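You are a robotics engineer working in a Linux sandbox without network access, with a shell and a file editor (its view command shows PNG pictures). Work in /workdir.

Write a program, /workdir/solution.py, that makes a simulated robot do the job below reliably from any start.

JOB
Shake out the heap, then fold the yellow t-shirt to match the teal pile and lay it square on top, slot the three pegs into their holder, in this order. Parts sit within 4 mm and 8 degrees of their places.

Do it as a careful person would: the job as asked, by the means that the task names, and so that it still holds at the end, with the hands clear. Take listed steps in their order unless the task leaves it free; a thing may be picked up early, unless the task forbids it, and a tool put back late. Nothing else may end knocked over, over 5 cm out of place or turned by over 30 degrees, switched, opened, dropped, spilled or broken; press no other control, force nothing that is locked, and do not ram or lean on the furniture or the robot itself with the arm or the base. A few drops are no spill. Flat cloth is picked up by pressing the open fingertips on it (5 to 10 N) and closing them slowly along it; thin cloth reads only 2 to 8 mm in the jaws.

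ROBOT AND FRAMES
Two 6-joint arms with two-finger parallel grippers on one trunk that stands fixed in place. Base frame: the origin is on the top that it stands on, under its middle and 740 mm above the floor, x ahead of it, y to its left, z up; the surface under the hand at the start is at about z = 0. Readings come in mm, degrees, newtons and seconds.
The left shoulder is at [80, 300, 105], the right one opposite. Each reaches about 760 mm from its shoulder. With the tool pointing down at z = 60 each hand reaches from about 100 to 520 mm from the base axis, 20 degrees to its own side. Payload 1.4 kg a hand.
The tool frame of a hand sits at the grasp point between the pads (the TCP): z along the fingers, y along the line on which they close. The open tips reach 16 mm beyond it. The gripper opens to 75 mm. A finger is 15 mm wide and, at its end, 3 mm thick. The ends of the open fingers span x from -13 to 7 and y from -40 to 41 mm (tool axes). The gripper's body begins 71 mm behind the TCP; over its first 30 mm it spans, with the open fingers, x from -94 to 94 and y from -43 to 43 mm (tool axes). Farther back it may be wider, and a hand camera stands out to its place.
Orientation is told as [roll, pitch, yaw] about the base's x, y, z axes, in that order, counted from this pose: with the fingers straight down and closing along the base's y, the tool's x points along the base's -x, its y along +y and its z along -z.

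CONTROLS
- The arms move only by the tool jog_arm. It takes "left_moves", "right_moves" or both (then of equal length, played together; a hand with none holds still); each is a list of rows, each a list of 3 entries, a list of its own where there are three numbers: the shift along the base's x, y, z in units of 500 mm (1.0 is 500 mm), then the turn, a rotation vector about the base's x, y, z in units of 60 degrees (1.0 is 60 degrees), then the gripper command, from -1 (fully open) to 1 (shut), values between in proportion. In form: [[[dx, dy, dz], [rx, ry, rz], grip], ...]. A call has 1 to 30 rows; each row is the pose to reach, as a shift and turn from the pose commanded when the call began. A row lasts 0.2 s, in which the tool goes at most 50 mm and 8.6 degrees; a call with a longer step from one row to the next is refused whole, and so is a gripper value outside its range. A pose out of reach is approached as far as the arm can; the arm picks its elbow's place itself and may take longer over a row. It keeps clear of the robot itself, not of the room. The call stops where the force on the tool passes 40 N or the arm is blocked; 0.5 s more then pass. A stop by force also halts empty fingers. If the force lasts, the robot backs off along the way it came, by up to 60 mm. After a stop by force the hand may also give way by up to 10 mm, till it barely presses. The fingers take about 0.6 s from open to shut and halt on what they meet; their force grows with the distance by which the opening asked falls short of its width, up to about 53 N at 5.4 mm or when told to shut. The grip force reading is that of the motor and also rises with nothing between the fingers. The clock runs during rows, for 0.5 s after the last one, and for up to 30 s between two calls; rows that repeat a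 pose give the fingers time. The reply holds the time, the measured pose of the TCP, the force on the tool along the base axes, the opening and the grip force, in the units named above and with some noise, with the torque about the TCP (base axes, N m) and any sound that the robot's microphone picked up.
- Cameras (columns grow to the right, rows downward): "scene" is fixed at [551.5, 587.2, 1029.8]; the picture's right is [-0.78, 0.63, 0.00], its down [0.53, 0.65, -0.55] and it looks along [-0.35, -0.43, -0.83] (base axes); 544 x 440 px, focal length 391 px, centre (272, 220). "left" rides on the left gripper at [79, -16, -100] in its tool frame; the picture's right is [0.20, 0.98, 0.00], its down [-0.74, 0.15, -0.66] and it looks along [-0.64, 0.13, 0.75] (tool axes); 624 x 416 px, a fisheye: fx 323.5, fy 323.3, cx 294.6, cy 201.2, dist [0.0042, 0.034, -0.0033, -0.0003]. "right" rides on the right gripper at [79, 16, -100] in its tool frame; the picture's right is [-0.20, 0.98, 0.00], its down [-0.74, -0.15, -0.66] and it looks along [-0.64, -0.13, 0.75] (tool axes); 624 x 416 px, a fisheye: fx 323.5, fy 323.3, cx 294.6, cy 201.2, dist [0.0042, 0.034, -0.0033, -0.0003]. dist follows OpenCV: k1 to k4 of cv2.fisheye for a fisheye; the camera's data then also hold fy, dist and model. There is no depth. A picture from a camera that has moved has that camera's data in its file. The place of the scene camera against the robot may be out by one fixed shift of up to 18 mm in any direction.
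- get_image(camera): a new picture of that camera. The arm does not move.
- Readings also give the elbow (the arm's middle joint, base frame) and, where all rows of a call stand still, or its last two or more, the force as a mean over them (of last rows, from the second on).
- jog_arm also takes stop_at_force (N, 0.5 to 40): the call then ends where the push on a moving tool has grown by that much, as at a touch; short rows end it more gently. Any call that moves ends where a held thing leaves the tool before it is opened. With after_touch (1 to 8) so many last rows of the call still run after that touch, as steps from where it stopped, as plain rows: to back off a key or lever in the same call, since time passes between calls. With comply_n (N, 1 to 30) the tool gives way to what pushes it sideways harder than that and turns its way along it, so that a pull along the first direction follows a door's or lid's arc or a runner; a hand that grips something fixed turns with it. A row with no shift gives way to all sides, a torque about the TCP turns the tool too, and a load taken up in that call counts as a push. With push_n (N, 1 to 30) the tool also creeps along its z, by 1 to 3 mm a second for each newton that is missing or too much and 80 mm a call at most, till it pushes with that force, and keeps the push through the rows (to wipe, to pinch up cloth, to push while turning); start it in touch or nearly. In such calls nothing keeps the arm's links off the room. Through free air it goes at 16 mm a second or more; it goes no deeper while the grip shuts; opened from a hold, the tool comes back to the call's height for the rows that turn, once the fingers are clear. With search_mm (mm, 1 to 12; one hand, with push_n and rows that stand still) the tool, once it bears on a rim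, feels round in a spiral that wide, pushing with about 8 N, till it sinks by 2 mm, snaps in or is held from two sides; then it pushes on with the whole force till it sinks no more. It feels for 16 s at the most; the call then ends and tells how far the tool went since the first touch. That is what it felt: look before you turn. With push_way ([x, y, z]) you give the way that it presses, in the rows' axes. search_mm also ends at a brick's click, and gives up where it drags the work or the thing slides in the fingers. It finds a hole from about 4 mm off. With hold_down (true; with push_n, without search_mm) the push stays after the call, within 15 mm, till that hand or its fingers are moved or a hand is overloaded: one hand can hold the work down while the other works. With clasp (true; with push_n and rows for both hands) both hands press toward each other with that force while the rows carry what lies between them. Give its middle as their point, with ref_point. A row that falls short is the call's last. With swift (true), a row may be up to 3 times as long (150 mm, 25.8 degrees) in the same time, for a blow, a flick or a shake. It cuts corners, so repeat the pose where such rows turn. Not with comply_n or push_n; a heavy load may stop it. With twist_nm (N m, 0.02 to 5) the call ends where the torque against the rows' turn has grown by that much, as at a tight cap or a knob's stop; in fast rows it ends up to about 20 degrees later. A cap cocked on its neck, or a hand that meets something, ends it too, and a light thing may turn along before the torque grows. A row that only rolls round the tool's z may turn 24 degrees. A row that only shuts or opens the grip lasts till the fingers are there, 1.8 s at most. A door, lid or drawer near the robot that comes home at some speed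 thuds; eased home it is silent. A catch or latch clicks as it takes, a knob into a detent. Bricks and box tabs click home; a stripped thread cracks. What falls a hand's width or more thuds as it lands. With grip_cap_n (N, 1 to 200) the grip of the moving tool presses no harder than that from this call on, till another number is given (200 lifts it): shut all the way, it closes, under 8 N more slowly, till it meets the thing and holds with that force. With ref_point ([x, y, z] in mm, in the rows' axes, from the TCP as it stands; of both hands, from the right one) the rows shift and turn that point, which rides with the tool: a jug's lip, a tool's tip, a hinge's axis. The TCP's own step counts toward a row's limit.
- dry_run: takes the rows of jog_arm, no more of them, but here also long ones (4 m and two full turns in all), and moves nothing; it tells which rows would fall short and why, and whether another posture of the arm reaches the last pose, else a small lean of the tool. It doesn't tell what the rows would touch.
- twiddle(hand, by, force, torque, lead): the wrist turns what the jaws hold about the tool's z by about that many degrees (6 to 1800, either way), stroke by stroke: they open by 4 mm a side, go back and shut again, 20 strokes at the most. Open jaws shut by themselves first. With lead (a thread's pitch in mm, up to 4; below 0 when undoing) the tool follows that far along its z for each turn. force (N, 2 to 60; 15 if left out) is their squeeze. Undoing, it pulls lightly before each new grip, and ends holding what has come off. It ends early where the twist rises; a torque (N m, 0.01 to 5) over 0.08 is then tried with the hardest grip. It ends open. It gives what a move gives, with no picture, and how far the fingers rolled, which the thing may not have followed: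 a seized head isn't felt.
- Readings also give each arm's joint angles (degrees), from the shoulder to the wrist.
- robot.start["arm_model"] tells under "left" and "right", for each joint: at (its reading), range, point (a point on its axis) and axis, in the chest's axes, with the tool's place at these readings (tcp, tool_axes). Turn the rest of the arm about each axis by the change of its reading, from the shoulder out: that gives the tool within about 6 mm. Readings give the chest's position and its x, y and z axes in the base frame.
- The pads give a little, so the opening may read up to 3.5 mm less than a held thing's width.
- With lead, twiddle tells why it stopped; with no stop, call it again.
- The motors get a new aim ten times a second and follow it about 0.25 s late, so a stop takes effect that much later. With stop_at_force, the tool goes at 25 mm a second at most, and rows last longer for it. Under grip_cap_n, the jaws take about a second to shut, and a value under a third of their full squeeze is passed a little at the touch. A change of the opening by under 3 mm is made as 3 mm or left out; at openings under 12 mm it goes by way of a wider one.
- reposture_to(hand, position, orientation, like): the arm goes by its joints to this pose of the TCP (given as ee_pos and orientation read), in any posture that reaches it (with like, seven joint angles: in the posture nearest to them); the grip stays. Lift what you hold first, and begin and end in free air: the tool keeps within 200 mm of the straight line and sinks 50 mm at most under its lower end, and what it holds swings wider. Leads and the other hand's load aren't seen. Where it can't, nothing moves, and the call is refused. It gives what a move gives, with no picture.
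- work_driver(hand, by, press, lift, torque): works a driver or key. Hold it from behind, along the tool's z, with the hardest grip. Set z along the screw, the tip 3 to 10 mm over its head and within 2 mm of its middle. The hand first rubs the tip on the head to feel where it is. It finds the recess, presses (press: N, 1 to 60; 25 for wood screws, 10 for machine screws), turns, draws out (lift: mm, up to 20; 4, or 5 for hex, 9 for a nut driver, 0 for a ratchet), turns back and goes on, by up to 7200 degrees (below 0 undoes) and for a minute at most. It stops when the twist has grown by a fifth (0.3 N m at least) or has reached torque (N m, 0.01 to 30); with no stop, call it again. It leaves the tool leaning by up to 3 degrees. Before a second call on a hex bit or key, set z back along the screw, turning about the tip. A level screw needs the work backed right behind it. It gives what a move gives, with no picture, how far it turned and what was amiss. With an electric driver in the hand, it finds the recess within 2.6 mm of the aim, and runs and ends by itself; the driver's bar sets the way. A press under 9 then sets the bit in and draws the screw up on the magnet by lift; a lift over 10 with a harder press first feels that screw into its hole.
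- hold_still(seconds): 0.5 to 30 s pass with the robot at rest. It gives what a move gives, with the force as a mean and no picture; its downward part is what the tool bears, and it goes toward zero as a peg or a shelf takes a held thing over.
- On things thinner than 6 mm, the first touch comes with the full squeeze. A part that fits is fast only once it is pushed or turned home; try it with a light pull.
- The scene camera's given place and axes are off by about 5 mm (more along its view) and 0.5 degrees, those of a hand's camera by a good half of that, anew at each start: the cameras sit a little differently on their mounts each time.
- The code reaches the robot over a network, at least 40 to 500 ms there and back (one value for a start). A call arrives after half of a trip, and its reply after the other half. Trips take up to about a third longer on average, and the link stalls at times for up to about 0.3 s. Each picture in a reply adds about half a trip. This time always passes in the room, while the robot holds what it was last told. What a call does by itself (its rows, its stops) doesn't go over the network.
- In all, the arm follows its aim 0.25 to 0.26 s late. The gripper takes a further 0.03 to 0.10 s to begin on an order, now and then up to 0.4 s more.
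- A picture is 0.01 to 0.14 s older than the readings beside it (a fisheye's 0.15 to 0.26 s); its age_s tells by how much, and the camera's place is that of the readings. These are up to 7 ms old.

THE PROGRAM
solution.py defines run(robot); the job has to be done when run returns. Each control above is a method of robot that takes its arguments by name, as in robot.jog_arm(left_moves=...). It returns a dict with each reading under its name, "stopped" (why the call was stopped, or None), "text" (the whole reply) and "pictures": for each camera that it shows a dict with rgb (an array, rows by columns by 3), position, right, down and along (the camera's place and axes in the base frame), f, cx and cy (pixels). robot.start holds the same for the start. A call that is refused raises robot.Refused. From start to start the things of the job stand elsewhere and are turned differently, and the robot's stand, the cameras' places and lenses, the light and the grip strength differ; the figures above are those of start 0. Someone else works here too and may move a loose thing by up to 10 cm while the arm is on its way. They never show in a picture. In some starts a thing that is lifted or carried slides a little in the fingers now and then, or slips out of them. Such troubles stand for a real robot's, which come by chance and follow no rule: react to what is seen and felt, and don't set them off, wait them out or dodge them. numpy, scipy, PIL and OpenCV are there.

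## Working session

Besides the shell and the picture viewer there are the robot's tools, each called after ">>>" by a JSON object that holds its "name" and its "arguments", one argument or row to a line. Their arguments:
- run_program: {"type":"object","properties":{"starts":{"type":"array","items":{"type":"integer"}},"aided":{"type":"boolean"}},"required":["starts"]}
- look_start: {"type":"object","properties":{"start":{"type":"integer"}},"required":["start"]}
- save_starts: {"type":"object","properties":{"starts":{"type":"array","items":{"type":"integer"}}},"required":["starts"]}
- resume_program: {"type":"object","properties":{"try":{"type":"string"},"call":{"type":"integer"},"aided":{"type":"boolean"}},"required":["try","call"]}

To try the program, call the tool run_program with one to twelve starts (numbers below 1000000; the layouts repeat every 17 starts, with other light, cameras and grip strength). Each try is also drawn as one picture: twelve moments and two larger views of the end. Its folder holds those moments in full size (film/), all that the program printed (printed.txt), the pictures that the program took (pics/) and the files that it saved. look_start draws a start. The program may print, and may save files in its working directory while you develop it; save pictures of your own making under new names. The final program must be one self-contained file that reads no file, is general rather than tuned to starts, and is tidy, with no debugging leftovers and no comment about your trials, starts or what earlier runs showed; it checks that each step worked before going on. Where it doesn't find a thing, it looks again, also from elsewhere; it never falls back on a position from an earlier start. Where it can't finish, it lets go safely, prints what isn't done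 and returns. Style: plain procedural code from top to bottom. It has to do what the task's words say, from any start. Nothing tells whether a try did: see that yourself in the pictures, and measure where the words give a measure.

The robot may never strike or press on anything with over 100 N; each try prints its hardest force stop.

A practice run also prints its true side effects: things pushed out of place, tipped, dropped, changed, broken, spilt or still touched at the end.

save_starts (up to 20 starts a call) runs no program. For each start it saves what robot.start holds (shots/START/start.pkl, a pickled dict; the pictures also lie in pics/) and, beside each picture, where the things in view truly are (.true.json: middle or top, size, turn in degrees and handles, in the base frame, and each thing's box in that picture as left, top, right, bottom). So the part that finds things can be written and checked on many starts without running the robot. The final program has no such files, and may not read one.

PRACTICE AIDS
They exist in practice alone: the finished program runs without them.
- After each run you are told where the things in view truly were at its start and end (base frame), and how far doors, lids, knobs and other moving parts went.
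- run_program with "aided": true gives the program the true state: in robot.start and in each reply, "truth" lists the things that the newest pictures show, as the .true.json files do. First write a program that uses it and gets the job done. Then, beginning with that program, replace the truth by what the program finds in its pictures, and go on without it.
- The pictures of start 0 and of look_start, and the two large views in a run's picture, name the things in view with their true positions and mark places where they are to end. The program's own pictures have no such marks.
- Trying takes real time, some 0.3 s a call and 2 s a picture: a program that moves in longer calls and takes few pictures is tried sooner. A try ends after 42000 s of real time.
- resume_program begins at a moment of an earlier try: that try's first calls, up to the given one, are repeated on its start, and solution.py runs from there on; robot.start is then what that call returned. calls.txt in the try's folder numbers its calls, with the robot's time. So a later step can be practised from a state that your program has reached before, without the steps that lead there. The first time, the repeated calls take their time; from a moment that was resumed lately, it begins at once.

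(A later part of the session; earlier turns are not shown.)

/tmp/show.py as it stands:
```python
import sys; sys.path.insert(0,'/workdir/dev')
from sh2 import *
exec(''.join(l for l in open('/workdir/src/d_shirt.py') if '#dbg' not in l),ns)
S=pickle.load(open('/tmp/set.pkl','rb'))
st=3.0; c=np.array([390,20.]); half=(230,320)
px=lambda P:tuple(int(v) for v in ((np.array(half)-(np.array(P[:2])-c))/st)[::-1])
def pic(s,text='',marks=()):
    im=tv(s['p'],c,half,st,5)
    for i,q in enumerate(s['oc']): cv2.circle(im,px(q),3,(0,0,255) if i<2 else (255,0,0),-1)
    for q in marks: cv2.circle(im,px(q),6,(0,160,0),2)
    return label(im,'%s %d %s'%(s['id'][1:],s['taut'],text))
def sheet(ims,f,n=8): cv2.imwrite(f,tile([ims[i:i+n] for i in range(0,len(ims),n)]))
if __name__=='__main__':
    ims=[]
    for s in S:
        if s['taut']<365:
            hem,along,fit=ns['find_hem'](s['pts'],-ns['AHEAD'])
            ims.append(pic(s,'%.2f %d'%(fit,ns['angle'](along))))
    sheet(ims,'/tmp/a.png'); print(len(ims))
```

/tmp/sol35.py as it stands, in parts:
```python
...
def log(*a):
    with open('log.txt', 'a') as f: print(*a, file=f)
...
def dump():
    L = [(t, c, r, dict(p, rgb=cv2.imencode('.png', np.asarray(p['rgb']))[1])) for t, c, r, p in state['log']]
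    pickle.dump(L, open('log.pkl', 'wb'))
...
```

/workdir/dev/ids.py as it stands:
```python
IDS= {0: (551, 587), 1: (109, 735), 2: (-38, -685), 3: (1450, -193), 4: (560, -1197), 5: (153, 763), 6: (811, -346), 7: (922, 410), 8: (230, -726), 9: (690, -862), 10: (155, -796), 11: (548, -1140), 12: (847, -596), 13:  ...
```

View /tmp/a.png

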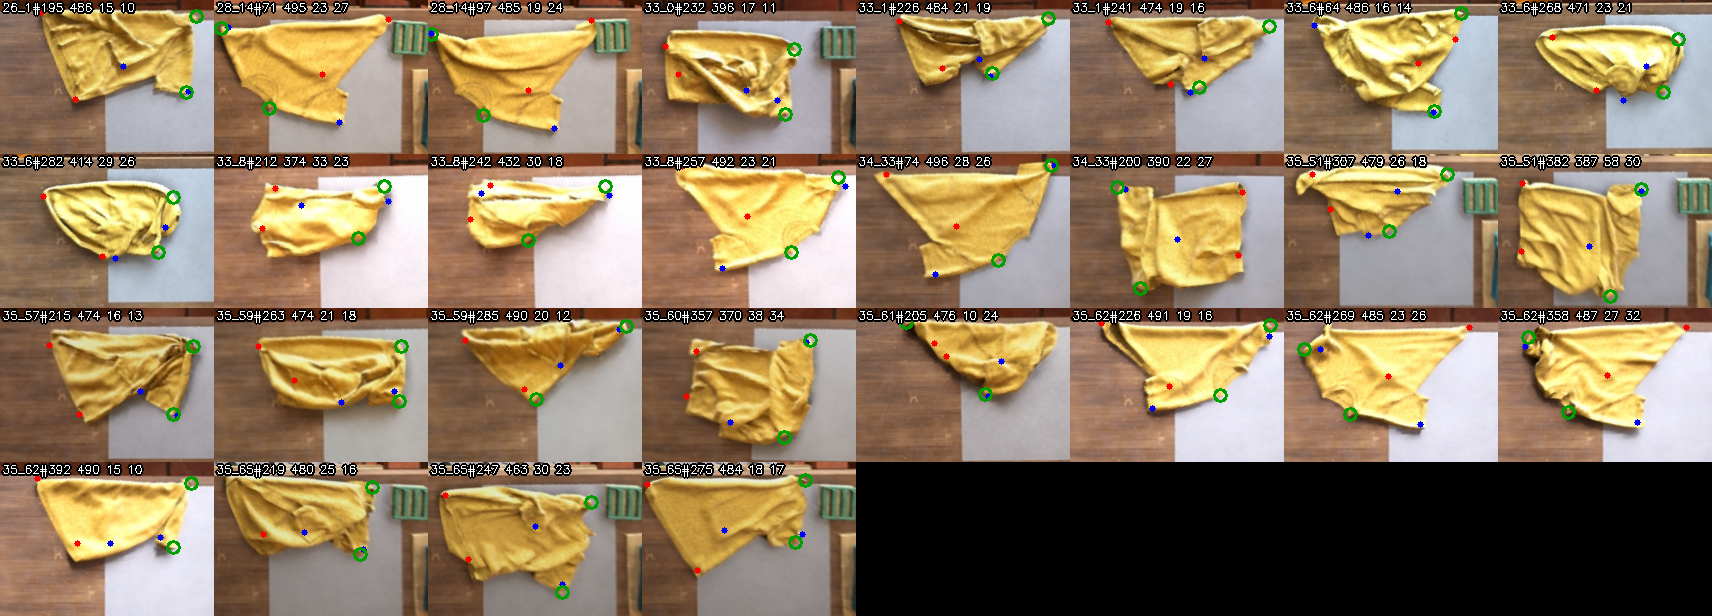

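View /tmp/b.png

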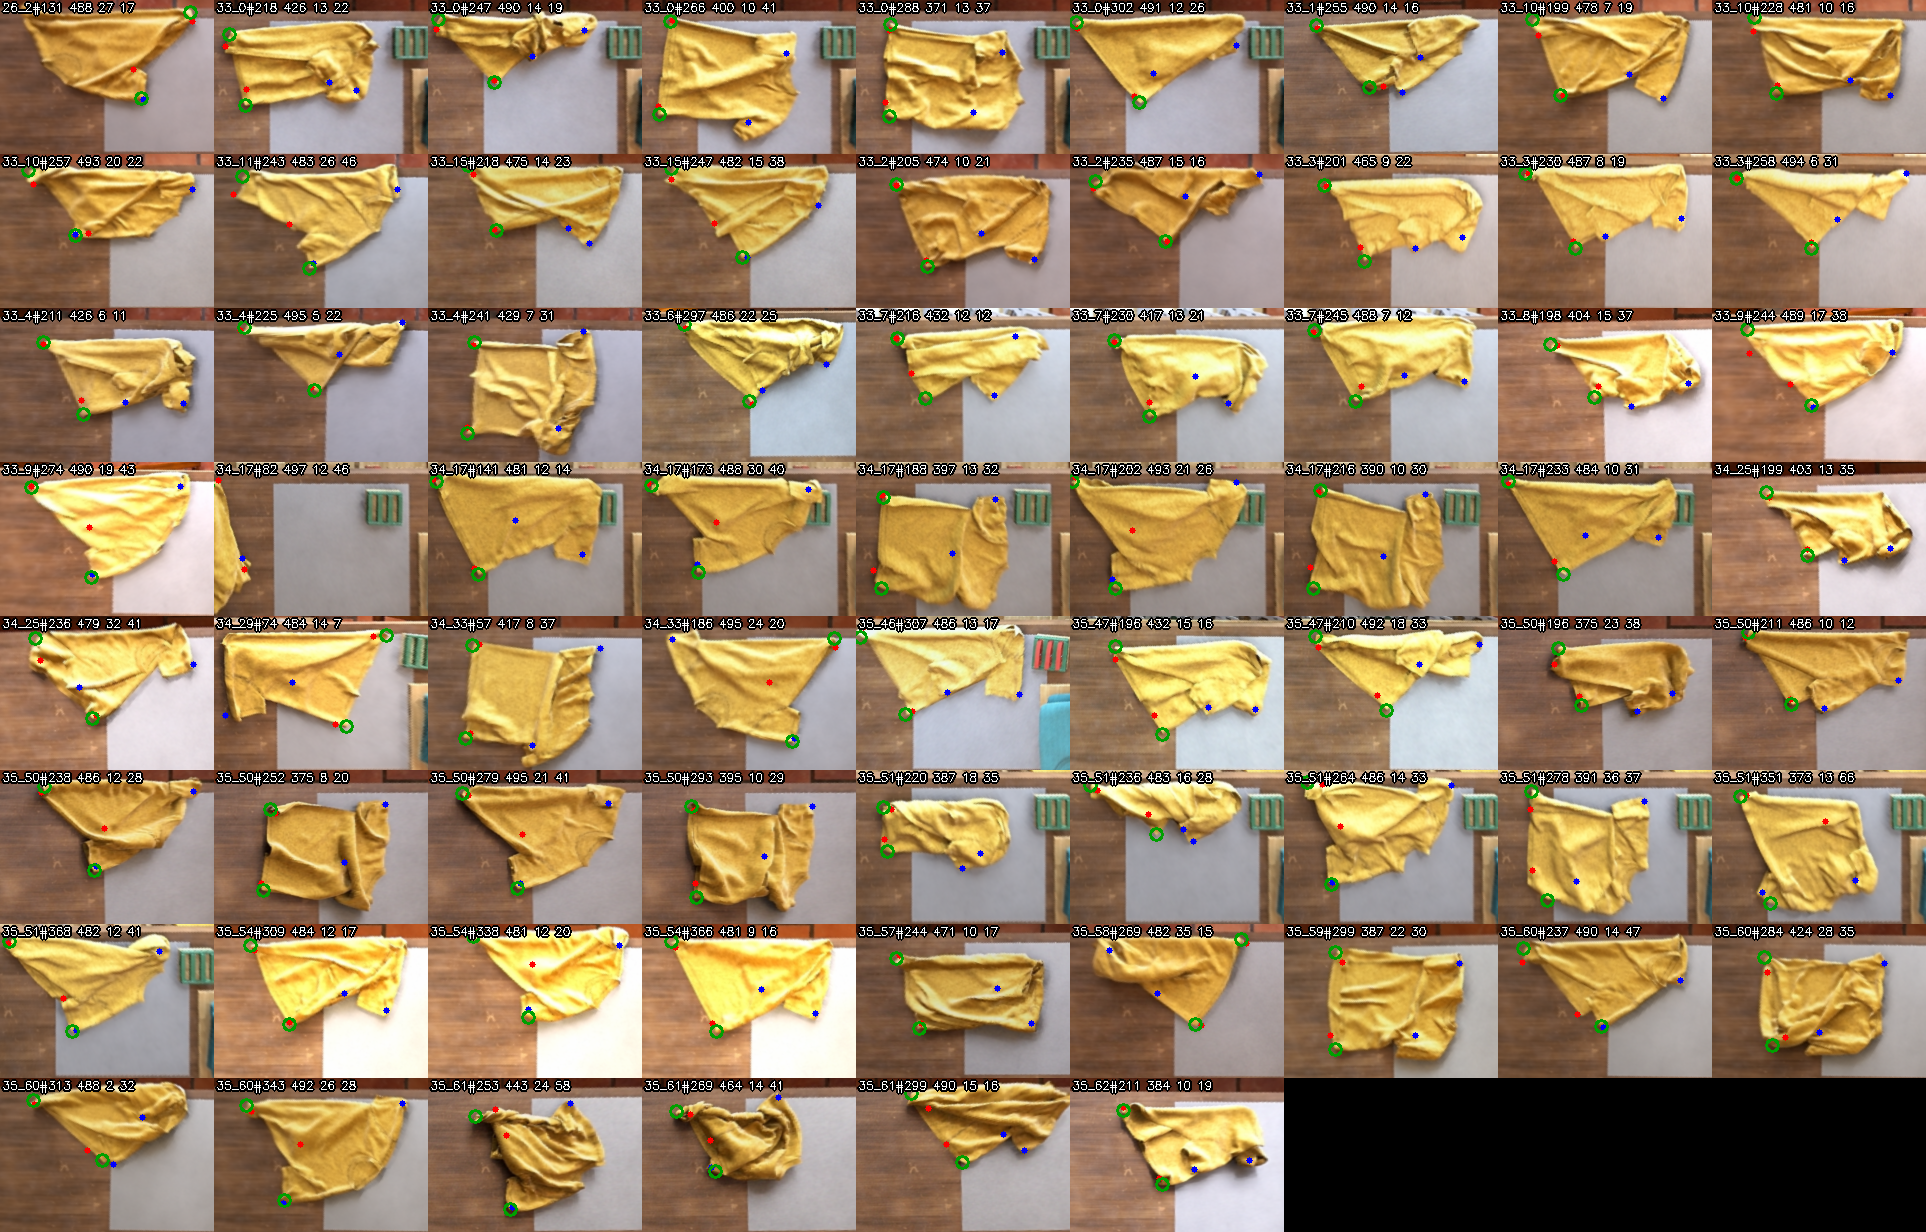

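```bash
cd /workdir; cat > /tmp/t3.py <<'E'
import sys; sys.path.insert(0,'/tmp')
from show import *
from scipy.optimize import minimize
g=ns; X=[]; Y=[]; I=[]
def feats(s,side):
    P=s['pts']; sc,far,near=g['side_edge'](P,side)
    f={'score':np.log(sc)}
    for r in (50,90,140): f['area%d'%r]=len(g['nearby'](P,far,r))*4/r**2
    c=P.mean(0); places=g['grid'](c,330,2); view=g['top_view'](s['p'],places,5); m=g['morph'](g['raster'](P,c,330,2),cv2.MORPH_ERODE,9)
    sh=np.log(view[...,0]+view[...,1]+20); d=np.abs(cv2.GaussianBlur(sh,(0,0),1)-cv2.GaussianBlur(sh,(0,0),2.5))
    y=(places[...,1]-c[1])*side
    f['crease']=np.log(d[m&(y>0)].mean()+1e-4)
    f['crease40']=np.log(d[m&(y>50)].mean()+1e-4)
    gx=np.abs(np.gradient(cv2.GaussianBlur(sh,(0,0),1.2),axis=1)); f['cross']=np.log(gx[m&(y>0)].mean())
    f['cross40']=np.log(gx[m&(y>50)].mean())
    f['tipcrease']=np.log(d[m&(np.linalg.norm(places-far,axis=-1)<140)].mean()+1e-4)
    f['ext']=((P[:,1]-c[1])*side).max()/100
    f['tipdist']=np.linalg.norm(far-c)/100
    H=P[(P[:,1]-c[1])*side>0].astype(np.float32); f['solid']=len(H)*4/cv2.contourArea(cv2.convexHull(H))*10
    f['len']=abs(np.linalg.norm(near-far)-290)/50
    return f
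for s in S:
    oc=s['oc']
    if s['taut']>=365 and oc[:2,0].max()>470 and s['id']!='034_17#82':
        try: a,b=feats(s,1),feats(s,-1)
        except ValueError: continue
        X.append([a[k]-b[k] for k in a]); Y.append(1 if oc[oc[:2,0].argmax(),1]>s['pts'][:,1].mean() else -1); I.append(s)
X=np.array(X); Y=np.array(Y); K=list(a); pickle.dump((X,Y,K,[(s['id'],s['taut']) for s in I]),open('/tmp/f.pkl','wb'))
T=np.array([s['taut'] for s in I])
for j,k in enumerate(K): print(k,'%.2f'%np.mean(X[:,j]*Y<0),'long %.2f'%np.mean((X[:,j]*Y<0)[T>445]),'short %.2f'%np.mean((X[:,j]*Y<0)[T<=445]))
from itertools import combinations
Z=X/np.sqrt((X**2).mean(0))*Y[:,None]; res=[]
for n in (2,3,4):
    for c in combinations(range(len(K)),n):
        A=Z[:,c]; w=minimize(lambda w:np.log1p(np.exp(-A@w)).sum()+.3*w@w,np.zeros(n)); res.append((round(w.fun,1),n,[K[j] for j in c],(w.x/np.sqrt((X[:,c]**2).mean(0))).round(2),np.mean(A@w.x>0).round(2)))
for n in (2,3,4):
    for r in sorted([r for r in res if r[1]==n],key=lambda r:r[0])[:4]: print(r)
E
python /tmp/t3.py
```

```text
score 0.73 long 0.71 short 0.77
area50 0.61 long 0.58 short 0.70
area90 0.70 long 0.71 short 0.67
area140 0.78 long 0.82 short 0.70
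crease 0.46 long 0.48 short 0.40
crease40 0.47 long 0.47 short 0.47
cross 0.61 long 0.59 short 0.67
cross40 0.64 long 0.61 short 0.70
tipcrease 0.44 long 0.42 short 0.47
ext 0.31 long 0.27 short 0.40
tipdist 0.30 long 0.27 short 0.37
solid 0.43 long 0.47 short 0.33
len 0.69 long 0.70 short 0.67
(np.float64(40.5), 2, ['score', 'area140'], array([-1.93, -4.77]), np.float64(0.81))
(np.float64(40.9), 2, ['score', 'len'], array([-2.15, -1.  ]), np.float64(0.79))
(np.float64(41.3), 2, ['score', 'area90'], array([-1.97, -3.55]), np.float64(0.77))
(np.float64(43.2), 2, ['score', 'cross40'], array([-2.38, -1.46]), np.float64(0.78))
(np.float64(35.4), 3, ['score', 'crease', 'cross40'], array([-2.39,  6.22, -3.87]), np.float64(0.86))
(np.float64(35.8), 3, ['score', 'crease', 'cross'], array([-2.29,  6.44, -4.74]), np.float64(0.86))
(np.float64(35.8), 3, ['score', 'crease40', 'cross40'], array([-2.19,  5.42, -4.25]), np.float64(0.85))
(np.float64(36.5), 3, ['score', 'cross40', 'tipcrease'], array([-2.37, -3.57,  3.49]), np.float64(0.86))
(np.float64(31.5), 4, ['score', 'crease', 'cross', 'len'], array([-2.04,  6.49, -4.65, -1.1 ]), np.float64(0.89))
(np.float64(31.9), 4, ['score', 'crease40', 'cross', 'len'], array([-1.83,  5.45, -4.86, -1.18]), np.float64(0.88))
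(np.float64(32.1), 4, ['score', 'crease40', 'cross40', 'len'], array([-1.96,  5.42, -3.99, -1.02]), np.float64(0.9))
(np.float64(32.3), 4, ['score', 'crease', 'cross40', 'len'], array([-2.19,  6.06, -3.58, -0.95]), np.float64(0.91))
```

```bash
cd /workdir; wc -l src/*.py; cat src/build.sh; cat src/d_shirt.py
```

```text
   350 src/a_arm.py
   323 src/b_see.py
   228 src/c_cloth.py
   458 src/d_shirt.py
   381 src/e_pegs.py
    53 src/f_job.py
   112 src/fake.py
    11 src/fk.py
     1 src/ids.py
    50 src/job11.py
    32 src/job13.py
    58 src/job14.py
    48 src/job15.py
    18 src/job16.py
    32 src/job17.py
    11 src/job18.py
    41 src/job19.py
    40 src/job23.py
    10 src/job24.py
    44 src/job26.py
    37 src/job28.py
    46 src/job31.py
    44 src/job32.py
    23 src/job33.py
    26 src/job34.py
    33 src/job35.py
    41 src/z_dbg.py
  2551 total
cd /workdir/src; cat a_arm.py b_see.py c_cloth.py d_shirt.py e_pegs.py f_job.py z_dbg.py ids.py $1 > ../solution.py
# ---------------------------------------------------------------- shaking out

FULL_LENGTH = 405  # a shirt that measures less from its hem has its top fallen over
SLEEVES = 242  # how far the spread sleeves end from the shirt's middle


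def choose_lane(pile):
    """The shirt is laid out straight ahead, or askew by as much as keeps its sleeve off the things on the right."""
    picture = look_down("right", np.array([440, pile[1] + 90, 0]), 300)
    found = [points for colour in (green, red) for points in patches(picture, colour, (490, -300), (60, 250), 2, (10,))
             if len(points) > 120]
    state["skew"] = np.clip((np.concatenate(found + [[[0, -400]]])[:, 1].max() + 275) / 7.4, 0, 13)
    log('  skew', state['skew'], [f[:, 1].max() for f in found if len(f)])  #dbg


def lane(distance):
    """The point of the shirt's middle line that lies this far from the hem."""
    return np.array([152, 1.5 * state["skew"]]) + distance * heading(state["skew"])


def reach(hand, p):
    return np.linalg.norm(p - BASE[hand])


def see_heap(centre):
    """The heap's footprint as the left hand sees it from above."""
    for height in (340, 400):
        picture = look_down("left", at(centre, 0), height)
        points = footprint(picture, yellow, centre, 320, 1.5, (1, 6))
        if len(points) < 2000:
            raise Setback("the shirt is not where it was seen")
        centre = box_of(points)[0]
        u, v = project(picture, np.column_stack([points, np.ones(len(points))]))
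        if v.min() > 6:
            break
    return points


def side_edge(points, side):
    """How unlike a hem the shirt's left (1) or right (-1) edge is, and the far and the near end of that edge."""
    far = tip_of(points, unit([0.6, side]))
    near = tip_of(nearby(points, far, 350), unit([-1, 0.4 * side]))
    length, edge = np.linalg.norm(near - far), unit(near - far)
    s, t = (points - far) @ edge, (points - far) @ left_of(edge) * side
    bulges = [t[abs(s - share * length) < 4].min() for share in np.linspace(0.1, 0.9, 15)]
    return np.abs(bulges).mean() + abs(length - 290) / 20, far, near


def heap_spots(points, way):
    """Where to pinch the shirt: at the "ends" of its outline that lie farthest apart; at the corners of its "hem",
    the straighter of its side edges after it has hung askew; or at its "cuffs", when it lies in the lane."""
    ends, inward = sorted(farthest_pair(points), key=lambda p: -p[1]), 0
    if way == "hem":
        ends = min((side_edge(points, side) for side in (1, -1)), key=lambda edge: edge[0])[1:]
        ends = min(ends, ends[::-1], key=lambda both: max(map(reach, HANDS, both)))
        inward = unit(points.mean(0) - np.mean(ends, 0))
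    if way == "cuffs":
        ends = [tip_of(points, heading(state["skew"] + SIDE[h] * 75)) for h in HANDS]
    return {h: spot(points, p, unit(other - p) + inward, 27, -AHEAD) for h, p, other in zip(HANDS, ends, ends[::-1])}


def take_heap(points, way):
    """Pinch the shirt with both hands. An end that is out of reach is dragged nearer first."""
    for _ in range(4):
        if np.linalg.norm(np.subtract(*farthest_pair(points))) < 320 or not state["shaken"]:
            points = see_heap(box_of(points)[0])
        spots = heap_spots(points, way)
        far = max(HANDS, key=lambda h: reach(h, spots[h]["seen"]))
        end = spots[far]["seen"]
        if reach(far, end) < 585:
            return take(spots, above=160)
        if way != "ends":
            break
        hand = min(HANDS, key=lambda h: reach(h, end))
        take({hand: spots[far]}, above=160)
        p, R = pose(hand)
        goal = p[:2] + unit(BASE[far] - end) * (reach(far, end) - 545)
        carry([{hand: (at(q, z), R)} for q, z in ((p, 22), (goal, 22), (goal, 12))])
        let_go({hand: -spots[far]["inward"] * 22})
        points = see_shirt()
    raise Setback("the shirt is out of reach")


def shake_and_lay():
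    """Hang the shirt between the hands, pull it taut, shake it and draw it flat onto the table;
    gives how far apart the hands have come."""
    def hands(x, z):
        return {h: (np.array([x, 8 * state["skew"] + SIDE[h] * half, z]), tool(0)) for h in HANDS}

    care = (0.2, 1, 0.2)
    half = max(span() / 2, 125)
    carry([shifted(HANDS, UP * 130), hands(380, 430)], care)
    excess = 0
    while half < 240:
        before, step = span() / 2, min(35 if half < 180 else 25, 249 - half)
        half = before + step
        carry([hands(380, 430)], care)
        excess += max(0, half - span() / 2)
        half = span() / 2
        log('span', span(), 'tension', tension(), 'excess', excess)  #dbg
        if half - before < step * 0.6 or tension() > 7:
            break
    taut, half = 2 * half, half - min(excess, 25) - 3
    jerk = np.array([60, 0, -40])
    play({h: [(p + jerk * k, R, 0) for k in (0, 1, 0, 1, 0)]
          for h, (p, R) in planned([hands(380, 430)], care)[-1].items()}, swift=True)
    carry([hands(222, 360)], care, rest=1)
    end = 548 if half > 215 else 505
    carry([hands(x, z) for x, z in ((247, 330), (318, 251), (end - 114, 134), (end - 28, 45), (end, 16))], care)
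    let_go({h: np.array([6.0, SIDE[h] * 22]) for h in HANDS}, 24)
    return taut


def shake(points, way):
    """Shake the shirt as held in this way. How far the hands come apart tells what they held: the cuffs or
    opposite corners, the corners of one side, or those of the hem.

    Gives the direction from the hem to the collar, if the shirt can have fallen open, and the way to hold it next.
    """
    take_heap(points, way)
    taut, state["shaken"] = shake_and_lay(), True
    expected = AHEAD * (1 if taut > 415 or way == "cuffs" else 0 if taut > 365 else -1)
    log('  SHAKEN', way, round(taut))  #dbg
    return expected, "hem" if taut > (370 if way == "hem" else 440) else "ends"


def hem_corner(points, hem, along, side):
    near = nearby(points, hem + side * 150 + along * 10, 50)
    return corner_of(np.vstack([near, hem + side * 130 + along * 30]), side, -along)


def find_hem(points, expected):
    """Middle of the hem, direction toward the collar, and how well the outline of the lower body fits there;
    a direction near the expected one counts for more."""
    s, t = np.mgrid[-28:124:4, -188:192:4]
    depth = np.minimum(s, 160 - abs(t))
    weight = np.where(depth > 8, 0.2 + (depth < 36), 0) - 1.0 * (depth < -8)
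    weight *= 1 + 3 * np.exp(-np.hypot(s, 160 - abs(t)) / 40)
    centre, found = points.mean(0), []
    for along in map(heading, range(0, 360, 4)):
        fits = cv2.matchTemplate(np.float32(raster(points, centre, 340, 4, along)), np.float32(weight), cv2.TM_CCORR)
        row, column = np.unravel_index(fits.argmax(), fits.shape)
        hem = centre + along * (4 * row + 28 - 340) + left_of(along) * (4 * column + 188 - 340)
        found.append((fits.max() / weight[weight > 0].sum() + 0.05 * (along @ expected > 0.94), hem, along))
    fit, hem, along = max(found, key=lambda f: f[0])
    left, right = [hem_corner(points, hem, along, side * left_of(along)) for side in (1, -1)]
    log('  hem', ((left + right) / 2).round(), angle(along).round(), angle(-left_of(left - right)).round(1), 'fit', round(float(fit), 2), 'width', np.linalg.norm(left - right).round(), 'length', ((points - hem) @ along).max().round())  #dbg
    return (left + right) / 2, -left_of(unit(left - right)), fit


def middle_line(points, hem, along):
    """Hem, direction and width of a shirt that lies open, by its two sides."""
    s, t = (points - hem) @ along, (points - hem) @ left_of(along)
    levels = np.arange(30, 200, 20)
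    sides = np.array([np.percentile(np.append(t[abs(s - level) < 6], 0), [0.5, 99.5]) for level in levels])
    slope, aside = np.polyfit(levels, sides.mean(1), 1)
    return hem + left_of(along) * aside, unit(along + left_of(along) * slope), np.percentile(np.ptp(sides, axis=1), 30)


def lies_flat(points, hem, along, width):
    """Whether the shirt shows its full length and width, and both sleeves."""
    s, t = (points - hem) @ along, (points - hem) @ left_of(along)
    filled = 4 * ((abs(t) < 120) & (s > 200) & (s < 380)).sum() / (240 * 180)
    sleeves = np.array([t[s > 265].max(initial=0), -t[s > 265].min(initial=0)])
    log('  flat?', 'filled', filled.round(2), 'sleeves', sleeves.round())  #dbg
    return 426 < s.max() < 470 and filled > 0.97 and width > 298 and sleeves.min() > 168 and sleeves.sum() > 372


def front_is_up(hem, along, length):
    """The front collar shows at the top of a shirt whose front is up, or on the flap that has fallen over
    the back of one that does not lie at full length."""
    centre, full = hem + along * (length - 85), length > FULL_LENGTH
    picture = look_down("left", at(centre, 0), 260)
    score = neckline(picture, "left", centre, (50 if full else 65, 50), along if full else -along, 8)[0]
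    log('  neckline', round(float(score), 2), 'full', full)  #dbg
    return (score > 1.1) == full


def take_hem(points, hem, along, yaw, camera, slants=(0, 0)):
    """Pinch the hem at its corners, with the pair of hands facing `yaw`."""
    side = left_of(along) * np.sign(along @ heading(yaw))
    take({h: edge_spot(points, hem_corner(points, hem, along, SIDE[h] * side), -along, SIDE[h] * side,
                       23 - slant / 2, 25, slant, camera) for h, slant in zip(HANDS, slants)})


def hoist(goal, yaw):
    """Stations that lift the shirt from the table to hang over a goal."""
    return [pair(midpoint() + (goal - midpoint()) * share, z, facing() + (yaw - facing()) * turned)
            for share, turned, z in ((0.03, 0, 120), (0.2, 0.2, 260), (0.5, 0.6, 390), (1, 1, 425))]


def lay_in_lane(points, hem, along, yaw):
    """Hang the shirt by its hem and draw it flat onto the table, hem toward the robot."""
    skew = state["skew"]
    take_hem(points, hem, along, yaw, None if abs(yaw) < 45 else -AHEAD)
    carry(hoist(lane(435), skew), rest=2)
    path = ((435, 370), (352, 300), (228, 195), (112, 90), (46, 32), (21, 10))
    carry([pair(lane(s), z, skew) for s, z in path], step=40)
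    let_go({h: -26 * heading(skew - SIDE[h] * 11) for h in HANDS})


def lay_crosswise(points, hem, along, yaw):
    """Lay the shirt with its hem along the middle, where either hand reaches either corner."""
    take_hem(points, hem, along, yaw, heading(yaw + 90), (0, 20))
    path = ((380, 130, 410, 35), (360, 220, 340, 60), (325, 200, 230, 80), (310, 110, 90, 90), (310, 45, 12, 90))
    carry(hoist(np.array([380, 60]), 10) + [pair((x, y), z, turned) for x, y, z, turned in path])
    let_go({h: np.array([-5 * SIDE[h], -26]) for h in HANDS})


def hem_yaws(hem, along):
    """The ways in which the pair of hands can face to take the hem's corners."""
    corners = [hem + side * 135 * left_of(along) for side in (1, -1)]
    return [yaw for yaw, taken in ((angle(along), corners), (angle(-along), corners[::-1]))
            if abs(yaw) < 112 and all(135 < reach(h, p) < 590 for h, p in zip(HANDS, taken))]


def lay(points, hem, along, front_up):
    """Lay the open shirt by its hem, in the lane with its back up or as a step toward that.

    Gives the direction from the hem to the collar, the way to hold it for a shake, and whether its front is up.
    """
    yaws = hem_yaws(hem, along)
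    right_way = [yaw for yaw in yaws if (along @ heading(yaw) < 0) == front_up]
    if right_way or abs(yaws[0]) > 45:
        lay_in_lane(points, hem, along, (right_way + yaws)[0])
        return heading(state["skew"]), "cuffs", not right_way
    lay_crosswise(points, hem, along, yaws[0])
    return left_of(AHEAD), "ends", True


def shake_out():
    """Shake the shirt and lay it by its hem until it lies flat in the lane with its back up."""
    expected, way, front_up, rounds, failures = np.zeros(2), "ends", None, 0, 0
    while failures < 3:
        points = see_shirt()
        try:
            hem, along, fit = find_hem(points, expected)
            is_open = fit > 0.95 and along @ expected > 0.9
            hem, along, width = middle_line(points, hem, along)
            length = ((points - hem) @ along).max()
            log('  line', hem.round(), angle(along).round(1), 'width', width.round(), 'length', length.round())  #dbg
            if is_open and (length > FULL_LENGTH or front_up is None):
                front_up = front_is_up(hem, along, length)
            laid = way == "cuffs" and not front_up
            rounds += laid
            if laid and is_open and np.linalg.norm(hem - lane(0)) < 80 and along @ expected > 0.975:
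                if lies_flat(points, hem, along, width) or length > FULL_LENGTH and (rounds > 2 or time_left() < 90):
                    return hem, along
            if time_left() < 0:
                break
            if is_open and not laid and hem_yaws(hem, along):
                log('  WAY lay')  #dbg
                expected, way, front_up = lay(points, hem, along, front_up)
            else:
                log('  WAY', way)  #dbg
                (expected, way), front_up = shake(points, way), None
            failures = 0
        except TROUBLE as trouble:
            print("Trying again, as", trouble)
            log('SETBACK', repr(trouble))  #dbg
            put_down()
            expected, way, front_up, failures = expected * (not failures), "ends", None, failures + 1
    raise Setback("the shirt does not come to lie flat")


# ---------------------------------------------------------------- folding

def mirrored(hand, line, out, z):
    """Where the cloth in a hand comes to lie when it is folded about the line through a point."""
    p = pose(hand)[0][:2]
    return at(p - 2 * out * ((p - line) @ out), z)


def fold_side(points, hem, along, hand, widths):
    """Fold the side and sleeve that lie toward this hand onto the shirt's back, `widths` from its middle
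    at the chest and at the hem. The other hand takes the hem's corner first and leans out of the way."""
    out, other, s = SIDE[hand] * left_of(along), OTHER[hand], (points - hem) @ along
    cuff = tip_of(points[(s > 265) & (s < 385)], out)
    park()
    take({other: edge_spot(points, hem_corner(points, hem, along, out), out, -along, 30, 22, 0, -AHEAD)})
    carry([{other: (pose(other)[0] + UP * 8, follow(other, np.eye(3), out * 35))}])
    take({hand: spot(points, cuff, -out, 22, -AHEAD)}, 10)
    slack = max(0, SLEEVES - (cuff - hem) @ out) / 8  # a bunched sleeve stretches as it is folded over
    log('  cuff', ((cuff - hem) @ along).round(), ((cuff - hem) @ out).round())  #dbg
    goals = {hand: mirrored(hand, hem + out * (widths[0] - slack), out, 17),
             other: mirrored(other, hem + out * widths[1], out, 15)}
    fold(goals, out, 0.75, 40, 22)


def edges(points, hem, along, hand):
    """How far the side toward this hand lies from the shirt's middle, at the chest and at the hem."""
    s, t = (points - hem) @ along, SIDE[hand] * (points - hem) @ left_of(along)
    found = np.array([np.percentile(np.append(t[abs(s - level) < 35], 0), 99.5) for level in (325, 45)])
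    log('  edges', hand, [round(np.percentile(np.append(t[abs(s - level) < 15], 0), 99.5)) for level in (20, 60, 130, 200, 270, 330, 385)])  #dbg
    return found


def fold_sides(hem, along, width):
    """Fold the shirt to a strip of this width that tapers toward the hem, so that the shoulders will cover that."""
    points = see_shirt()
    hem, along, _ = middle_line(points, *find_hem(points, along)[:2])
    widths = np.array([width, width - 6]) / 2
    for hand, roll in zip(HANDS, ((13, 12), (2, -1))):
        fold_side(points, hem, along, hand, widths + roll)
        points = sharpened(see_shirt(14))
        if abs(edges(points, hem, along, hand) - widths).max() > 32:
            raise Setback("a side of the shirt did not fold over as it should")
    edges(points, hem, along, 'left')  #dbg
    return points, along


def fold_in_half(points, along):
    """Lay the shoulders on the hem; gives the footprint of the folded shirt and its picture."""
    left, s = left_of(along), points @ along
    corners = {h: corner_of(points[s > s.max() - 90], SIDE[h] * left, along) for h in HANDS}
    take({h: edge_spot(points, corners[h], SIDE[h] * left, along, 14, 30, 35, -AHEAD) for h in HANDS}, 12, 12, least=2)
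    line = along * (np.mean(list(corners.values()), 0) @ along + np.percentile(s, 1) - 38) / 2
    sides = np.percentile(points[s < s.min() + 100] @ left, [1, 99])
    aside = 0.8 * (sides.mean() - midpoint() @ left)
    log('  half', 'aside', aside.round(), 'span', span().round(), 'length', np.ptp(s).round(), 'line', (line @ along - s.min()).round())  #dbg
    fold({h: mirrored(h, line, along, 24) + at(left * aside, 0) for h in HANDS}, along, 0.38, 20, 28)
    return see_folded(yellow, box_of(see_shirt(30))[0], 14)


# ---------------------------------------------------------------- the pile

PILE_TOP = 50
LET_GO_AT = PILE_TOP + 17
LONGEST, SHORTEST = 782, 166  # how far from their axes the arms reach with the shirt hanging from them


def see_pile():
    """Find the teal pile's footprint; gives its middle, axis, length and width."""
    for radius in (200, 300):
        park((300, -400), radius)
        points = footprint(look("scene"), teal, (300, -400), 330, 2, (12, PILE_TOP))
        if len(points) > 6000:
            state["pile"] = see_folded(teal, box_of(points)[0], PILE_TOP - 12)[0]
            log('  pile hand', *[np.round(v, 2) for v in box_of(state['pile'])])  #dbg
            return box_of(state["pile"])
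    raise Setback("the teal pile is not in sight")


def within_reach(places):
    """The nearest places for both hands, as far apart as before, that the arms can take."""
    x, y = (places["right"] - at(BASE["right"], 0))[:2]
    shift = np.array([max(0, np.sqrt(max(0, SHORTEST ** 2 - y ** 2)) - x), 0, 0])
    x, y, z = places["left"] + shift - at(BASE["left"], 105)
    longest = 20 + np.sqrt((LONGEST - 20) ** 2 - z ** 2)
    shift[1] = max(0, -y - np.sqrt(longest ** 2 - x ** 2))
    return {h: p + shift for h, p in places.items()}


def side_spot(points, along, hand):
    """On the folded shirt's side, a little way from its fold; deeper where a sleeve peeks out."""
    out, s = SIDE[hand] * left_of(along), points @ along
    corner = corner_of(points[s > s.max() - 80], out, along)
    place = corner - along * 62
    peeking = np.percentile(points[abs(s - place @ along) < 10] @ out, 99) - corner @ out
    log('  peeking', hand, peeking.round())  #dbg
    return spot(points, place + out * peeking, -out, 34 + np.clip(peeking - 6, 0, 20), -AHEAD)


def take_packet(points, along):
    """Pinch the folded shirt's sides and lift it a little. A hand that holds only its upper half takes it anew."""
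    spots = {h: side_spot(points, along, h) for h in HANDS}
    for attempt in range(3):
        for hand in spots:
            take({hand: spots[hand]}, 26, 15, least=4.3)
        carry([shifted(HANDS, UP * 45)], step=20, rest=1)
        spots = {h: dict(state["grip"][h], depth=state["grip"][h]["depth"] + 7)
                 for h in HANDS if reading(h, "grip_width") < 4.35}
        log('  TRIAL', [reading(h, 'grip_width') for h in HANDS])  #dbg
        if not spots or attempt == 2:
            return
        carry([{h: (at(pose(h)[0], 10), pose(h)[1]) for h in HANDS}], step=20)
        let_go({h: -s["inward"] * 30 for h, s in spots.items()})


def stack(points, along):
    """Lift the folded shirt near its fold and draw it onto the pile, collar first.

    The left hand holds it from the side, so that it reaches the pile, and rolls with it.
    """
    middle, along, length, _ = box_of(points, along)
    left, end = left_of(along), points[(points - middle) @ along > length / 2 - 80]
    centre, axis = see_pile()[:2]
    take_packet(points, along)
    starts = {h: pose(h)[0][:2] for h in HANDS}
    ahead = (midpoint() - middle) @ along
    aside = (midpoint() - np.mean([corner_of(end, side * left, along) for side in (1, -1)], 0)) @ left - 2
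    ends = {h: centre + axis * (ahead + farther) + left_of(axis) * (aside + SIDE[h] * (span() / 2 + 2))
            for h, farther in zip(HANDS, (12, 1))}
    hang = length / 2 + ahead - 10
    log('  stack', {h: (starts[h].round(), ends[h].round(), reading(h, 'grip_width')) for h in HANDS}, 'span', span().round(), 'hang', round(hang), 'aside', aside.round())  #dbg

    def station(share, shift, z, roll=30, lean=75):
        """A share of the way to the pile, with the held end tipped up by so many degrees."""
        places = within_reach({h: at(starts[h] + (ends[h] - starts[h]) * share + shift, z + 4 * (h == "left") * share)
                               for h in HANDS})
        swing = turn(UP, share * (angle(axis) - angle(along)))
        leans = {"left": -left * lean, "right": state["grip"]["right"]["inward"] * 25}
        return {h: (places[h], follow(h, swing @ turn(at(left, 0), -min(roll, most)), leans[h]))
                for h, most in zip(HANDS, (30, 25))}

    high, behind = PILE_TOP + hang + 25, left_of(axis) * 10 - axis * hang
    carry([station(share, -along * hang * back, z, lean=lean) for share, back, z, lean in
           ((0, 0.26, hang * 0.6, 45), (0, 0.43, hang + 15, 50), (0.1, 0.26, high, 55))], step=30)
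    carry([station(0.7, -axis * 60, high), station(1, behind * 0.82, high)], step=30, rest=2)
    look('scene')  #dbg
    path = ((0.81, 0.865, 30), (0.51, 0.58, 30), (0.22, 0.23, 30), (0.05, 0.045, 18), (0, 0, 0))
    carry([station(1, behind * back, LET_GO_AT + (hang - 17) * z, roll) for back, z, roll in path],
          floor=PILE_TOP - 25, step=26)
    let_go({"left": -unit(pose("left")[1][:2, 2]) * 36}, 18)
    if np.linalg.norm(pose("right")[0][:2] - ends["right"]) > 8:
        carry([{"right": (at(ends["right"], LET_GO_AT), pose("right")[1])}], step=15)
    let_go({"right": -state["grip"]["right"]["inward"] * 36}, 18)
    fly({"left": (np.array([330, 150, 150]), tool(0, (12, 0)))}, 150)


def fold_fault(points, picture, z):
    """How far a folded shirt is from the size and square shape of the pile, with its collar in the middle on top;
    up to 1 passes as neat. Loose cloth looks a little larger than the pressed pile."""
    middle, axis, length, width = box_of(points)
    larger = np.subtract((length, width), box_of(state["pile"])[2:])
    shown, collar = neckline(picture, "right", middle - axis * (length / 2 - 65), (35, 50), -axis, z)
    log('  FOLD', middle.round(), angle(axis).round(1), length.round(), width.round(), 'larger', larger.round(), 'out', outline_of(points, middle, axis)[1].round(), 'fill', (4 * len(points) / length / width).round(2), 'collar', round(float(shown), 2), ((collar - middle) @ left_of(axis)).round())  #dbg
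    return max(*abs(larger - 9) / 20, *outline_of(points, middle, axis)[1] / 15,
               (0.9 - 4 * len(points) / length / width) / 0.06,
               abs((collar - middle) @ left_of(axis)) / 25, 1.4 * (shown < 0.7))


def stack_fault():
    """Likewise for the shirt on the pile, whose edges it is to follow."""
    centre, axis = box_of(state["pile"])[:2]
    points, picture = see_folded(deep_yellow, centre, PILE_TOP + 8)
    edges = outline_of(points, centre, axis)[0]
    beyond = edges - outline_of(state["pile"], centre, axis)[0]
    uncovered = [outline_of(part, centre, axis)[0] - edges
                 for part in patches(picture, teal, centre, 170, 2, (PILE_TOP - 12,)) if len(part) > 500]
    log('  STACK', 'beyond', beyond.round(), 'turn', (angle(box_of(points, axis)[1]) - angle(axis)).round(), 'teal', np.round(uncovered))  #dbg
    return max(fold_fault(points, picture, PILE_TOP + 12), *abs(beyond - 5) / 19, *np.ravel(uncovered) / 20,
               abs(angle(box_of(points, axis)[1]) - angle(axis)) / 8)


def undo():
    """Pinch the upper layers in the middle of the shirt, wherever it lies, and let it fall open."""
    park((300, -200), 330)
    scene = look("scene")
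    points = footprint(scene, yellow, (350, -100), (300, 720), 2, (10,))
    if len(points) < 2000:
        raise Setback("the yellow shirt is not in sight")
    floor = PILE_TOP * (np.linalg.norm(points.mean(0) - state["pile"].mean(0)) < 170)
    points = footprint(scene, yellow, (350, -100), (300, 720), 2, (floor + 10,))
    centre = min(points, key=lambda p: np.linalg.norm(p - points.mean(0)))
    hand = min(HANDS, key=lambda h: reach(h, centre))
    take({hand: spot(None, centre, SIDE[hand] * left_of(AHEAD), 22, -AHEAD, floor + 10)}, 20, 0, 170)
    draw_out(hand)
```

```bash
cd /workdir; cat src/f_job.py; cat src/z_dbg.py; cat src/job35.py; cat src/ids.py
```

```text
# ---------------------------------------------------------------- the job

ATTEMPTS = 5
NEAT = 1.08  # the fault up to which the shirt stays on the pile
ANEW = 230  # seconds that it takes to get a folded shirt flat again


def fold_and_stack(width):
    """One attempt at the shirt, from the heap to the pile."""
    hem, along = shake_out()
    if not state["calibrated"]:
        calibrate(hem, along)
    points, along = fold_sides(hem, along, width)
    points, picture = fold_in_half(points, along)
    if fold_fault(points, picture, 18) > 1.5 * NEAT and time_left() > ANEW:
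        raise Setback("the fold does not match the pile")
    stack(points, along)
    fault = stack_fault()
    log('  FAULT', round(fault, 2))  #dbg
    if fault > NEAT:
        raise Setback("the shirt does not lie neatly on the pile")


def do_shirt():
    """Fold the shirt onto the pile, and begin anew where that has not come out neat."""
    centre, _, _, width = see_pile()
    for attempt in range(1, ATTEMPTS + 1):
        try:
            if attempt > 1:
                undo()
            choose_lane(centre)
            return fold_and_stack(width - 14)
        except TROUBLE as trouble:
            log('FAILED', repr(trouble))  #dbg
            put_down()
            if attempt == ATTEMPTS or time_left() < ANEW:
                raise
            print("Beginning anew, as", trouble)


def run(robot):
    state.update(robot=robot, readings=robot.start, opening={h: 75 for h in HANDS}, grip={}, shaken=False,
                 calibrated=False, errors={name: usual for name, (usual, _) in ERRORS.items()})
    state["mount"] = {h: camera_mount(h) for h in HANDS}
    for name, step in (("the shirt", do_shirt), ("the pegs", slot_pegs)):
        try:
            step()
            print("Done:", name)
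        except TROUBLE as trouble:
            print("Not done:", name, "-", trouble)
    park()
import time, pickle, inspect
V = {}
def log(*a):
    with open('log.txt', 'a') as f: print(*a, file=f)
def where():
    names = [f.function for f in inspect.stack(0)[2:]]
    names = names[:names.index('run')] if 'run' in names else names
    names = [n for n in names if n not in ('g', 'play', 'follow', 'look', 'job', '<dictcomp>', '<listcomp>')]
    return '.'.join(names[::-1][:3]) or 'job'
def note(rows):
    r = state['readings']; state['n'] += 1
    extra = [l for l in r['text'].split('\n') if not l.startswith(('time_s', 'left_', 'right_', 'chest', 'stop')) and 'allow a turn' not in l]
    log('#%d' % state['n'], where(), 't', r['time_s'], 'wall %.0f' % (time.time() - state['t0']), r['stopped'] or '', extra or '')
    for h in rows:
        log('   ', h, pose(h)[0].round(1), 'err', (pose(h)[0] - rows[h][-1][0]).round(), r[h + '_orientation'], 'F', r[h + '_wrist_force'], 'w', r[h + '_grip_width'])
def keep(c, r, p):
    state['n'] += 1; tag = where()
    state['log'].append((tag, c, dict({k: v for k, v in state['readings'].items() if k not in ('pictures', 'text')}, n=state['n'], truth=r.get('truth'), errors=dict(state['errors']), raw={k: v for k, v in r['pictures'][c].items() if k != 'rgb'}), p))
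    cv2.imwrite('v%03d_%s_%s.jpg' % (state['n'], tag, c), np.asarray(p['rgb'])[:, :, ::-1], [1, 90])
    if 'truth' in r and V.get('pegs'):
        log('  TRUTH #%d' % state['n'], *[(t['name'][:5], t['centre'], t['yaw'], t['tilt']) for t in r['truth'] if 'red' in t['name'] or 'holder' in t['name'] or 'laundry' in t['name'] and c == 'scene'])
    if 'truth' in r and c == 'scene':
        state['truth'] = r['truth']
        for t in r['truth']:
            if 'yellow' in t['name']: log('  TRUTH #%d' % state['n'], {k: np.round(v, 2).tolist() for k, v in t.items() if k not in ('name', 'box')})
            elif 'teal' in t['name'] and t['centre'][2] > 30: log('  TRUTH pile', t['centre'], t['yaw'])
def dump():
    L = [(t, c, r, dict(p, rgb=cv2.imencode('.png', np.asarray(p['rgb']))[1])) for t, c, r, p in state['log']]
    pickle.dump(L, open('log.pkl', 'wb'))
def begin(robot):
    state.update(robot=robot, readings=robot.start, opening={h: 75 for h in HANDS}, grip={}, t0=time.time(), n=0, log=[], truth=robot.start.get('truth'))
    state.update(shaken=False, calibrated=False, errors={name: usual for name, (usual, _) in ERRORS.items()}); state['mount'] = {h: camera_mount(h) for h in HANDS}
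def truth(name): return [t for t in state['truth'] if name in t['name']]
def which(robot):
    k = robot.start['pictures']['scene']['position']
    return min(IDS, key=lambda i: np.linalg.norm(np.subtract(IDS[i], k)))
def trace(st, wishes, cost):
    if not V.get('trace'): return
    q = {h: joints(h, *st[h]) for h in st}
    log('    plan', where(), '%.2f' % cost, *['%s p%s q%s x%s z%s s%.0f ex%.0f' % (h[0], st[h][0].round().astype(int), q[h].round().astype(int), st[h][1][:, 0].round(1), st[h][1][:, 2].round(1), strain(h, q[h][None], balls(OTHER[h], q[OTHER[h]]) if len(q) > 1 else None, 0)[0], np.degrees(np.arccos(np.clip(st[h][1][:, 0] @ wishes[h][1][:, 0], -1, 1))) if wishes else 0) for h in st])
def show(P): return '%s %s' % (P[0].round(1), Rot.from_matrix(P[1]).as_euler('xyz', degrees=True).round(1))
def job():
    global PATIENCE
    centre, _, _, width = see_pile()
    choose_lane(centre)
    PATIENCE = 330
    try: fold_and_stack(width - 14)
    except TROUBLE as e: log('FAILED', repr(e)); print('FAILED', e); put_down()
    park(state['pile'].mean(0), 200); look('scene')
    if V['dopegs']:
        V['pegs'] = 1
        try: slot_pegs(); log('PEGS DONE'); print('pegs done')
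        except TROUBLE as e: log('PEGS FAILED', repr(e)); print('pegs FAILED', e)
        V['pegs'] = 0
    log('REDO')
    undo(); choose_lane(centre)
    PATIENCE = state['readings']['time_s'] + 400
    hem, along = shake_out(); log('FLAT AGAIN'); print('flat again')
    if time.time() - state['t0'] < 8400: 
        points, along = fold_sides(hem, along, width - 14)
        points, picture = fold_in_half(points, along); fold_fault(points, picture, 18)
        if time.time() - state['t0'] < 9800: stack(points, along); log('  FAULT', round(stack_fault(), 2))
    park(); look('scene')
class Late(Exception): pass
_see = see_shirt
def see_shirt(*a):
    p = _see(*a)
    if time.time() - state['t0'] > 10500 and not a: raise Late()
    return p
def run(robot):
    begin(robot); V.update(trace=0, pegs=0, dopegs=int(robot.start['pictures']['scene']['position'][0] * 10) % 3 == 0); log(V)
    try: job()
    except (*TROUBLE, Late) as e: log('STOPPED', repr(e)); print('STOPPED', repr(e)); park(); look('scene')
    finally: dump()
IDS={0: [552, 587, 1030], 1: [109, 735, 852], 2: [-39, -686, 968], 3: [1451, -193, 932], 4: [560, -1198, 948], 5: [154, 763, 827], 6: [812, -346, 1042], 7: [922, 410, 882], 8: [230, -727, 996], 9: [690, -863, 715], 10: [156, -796, 928], 11: [548, -1141, 1030], 12: [847, -596, 752], 13: [-128, -809, 1308], 14: [887, 761, 1208], 15: [183, -680, 1029], 16: [1065, 348, 742], 17: [1203, 587, 1056], 18: [958, 373, 861], 21: [794, -400, 1034], 25: [-109, -627, 982], 29: [799, 753, 745], 30: [337, -968, 727], 32: [-97, -622, 991], 33: [155, -765, 954]}
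```

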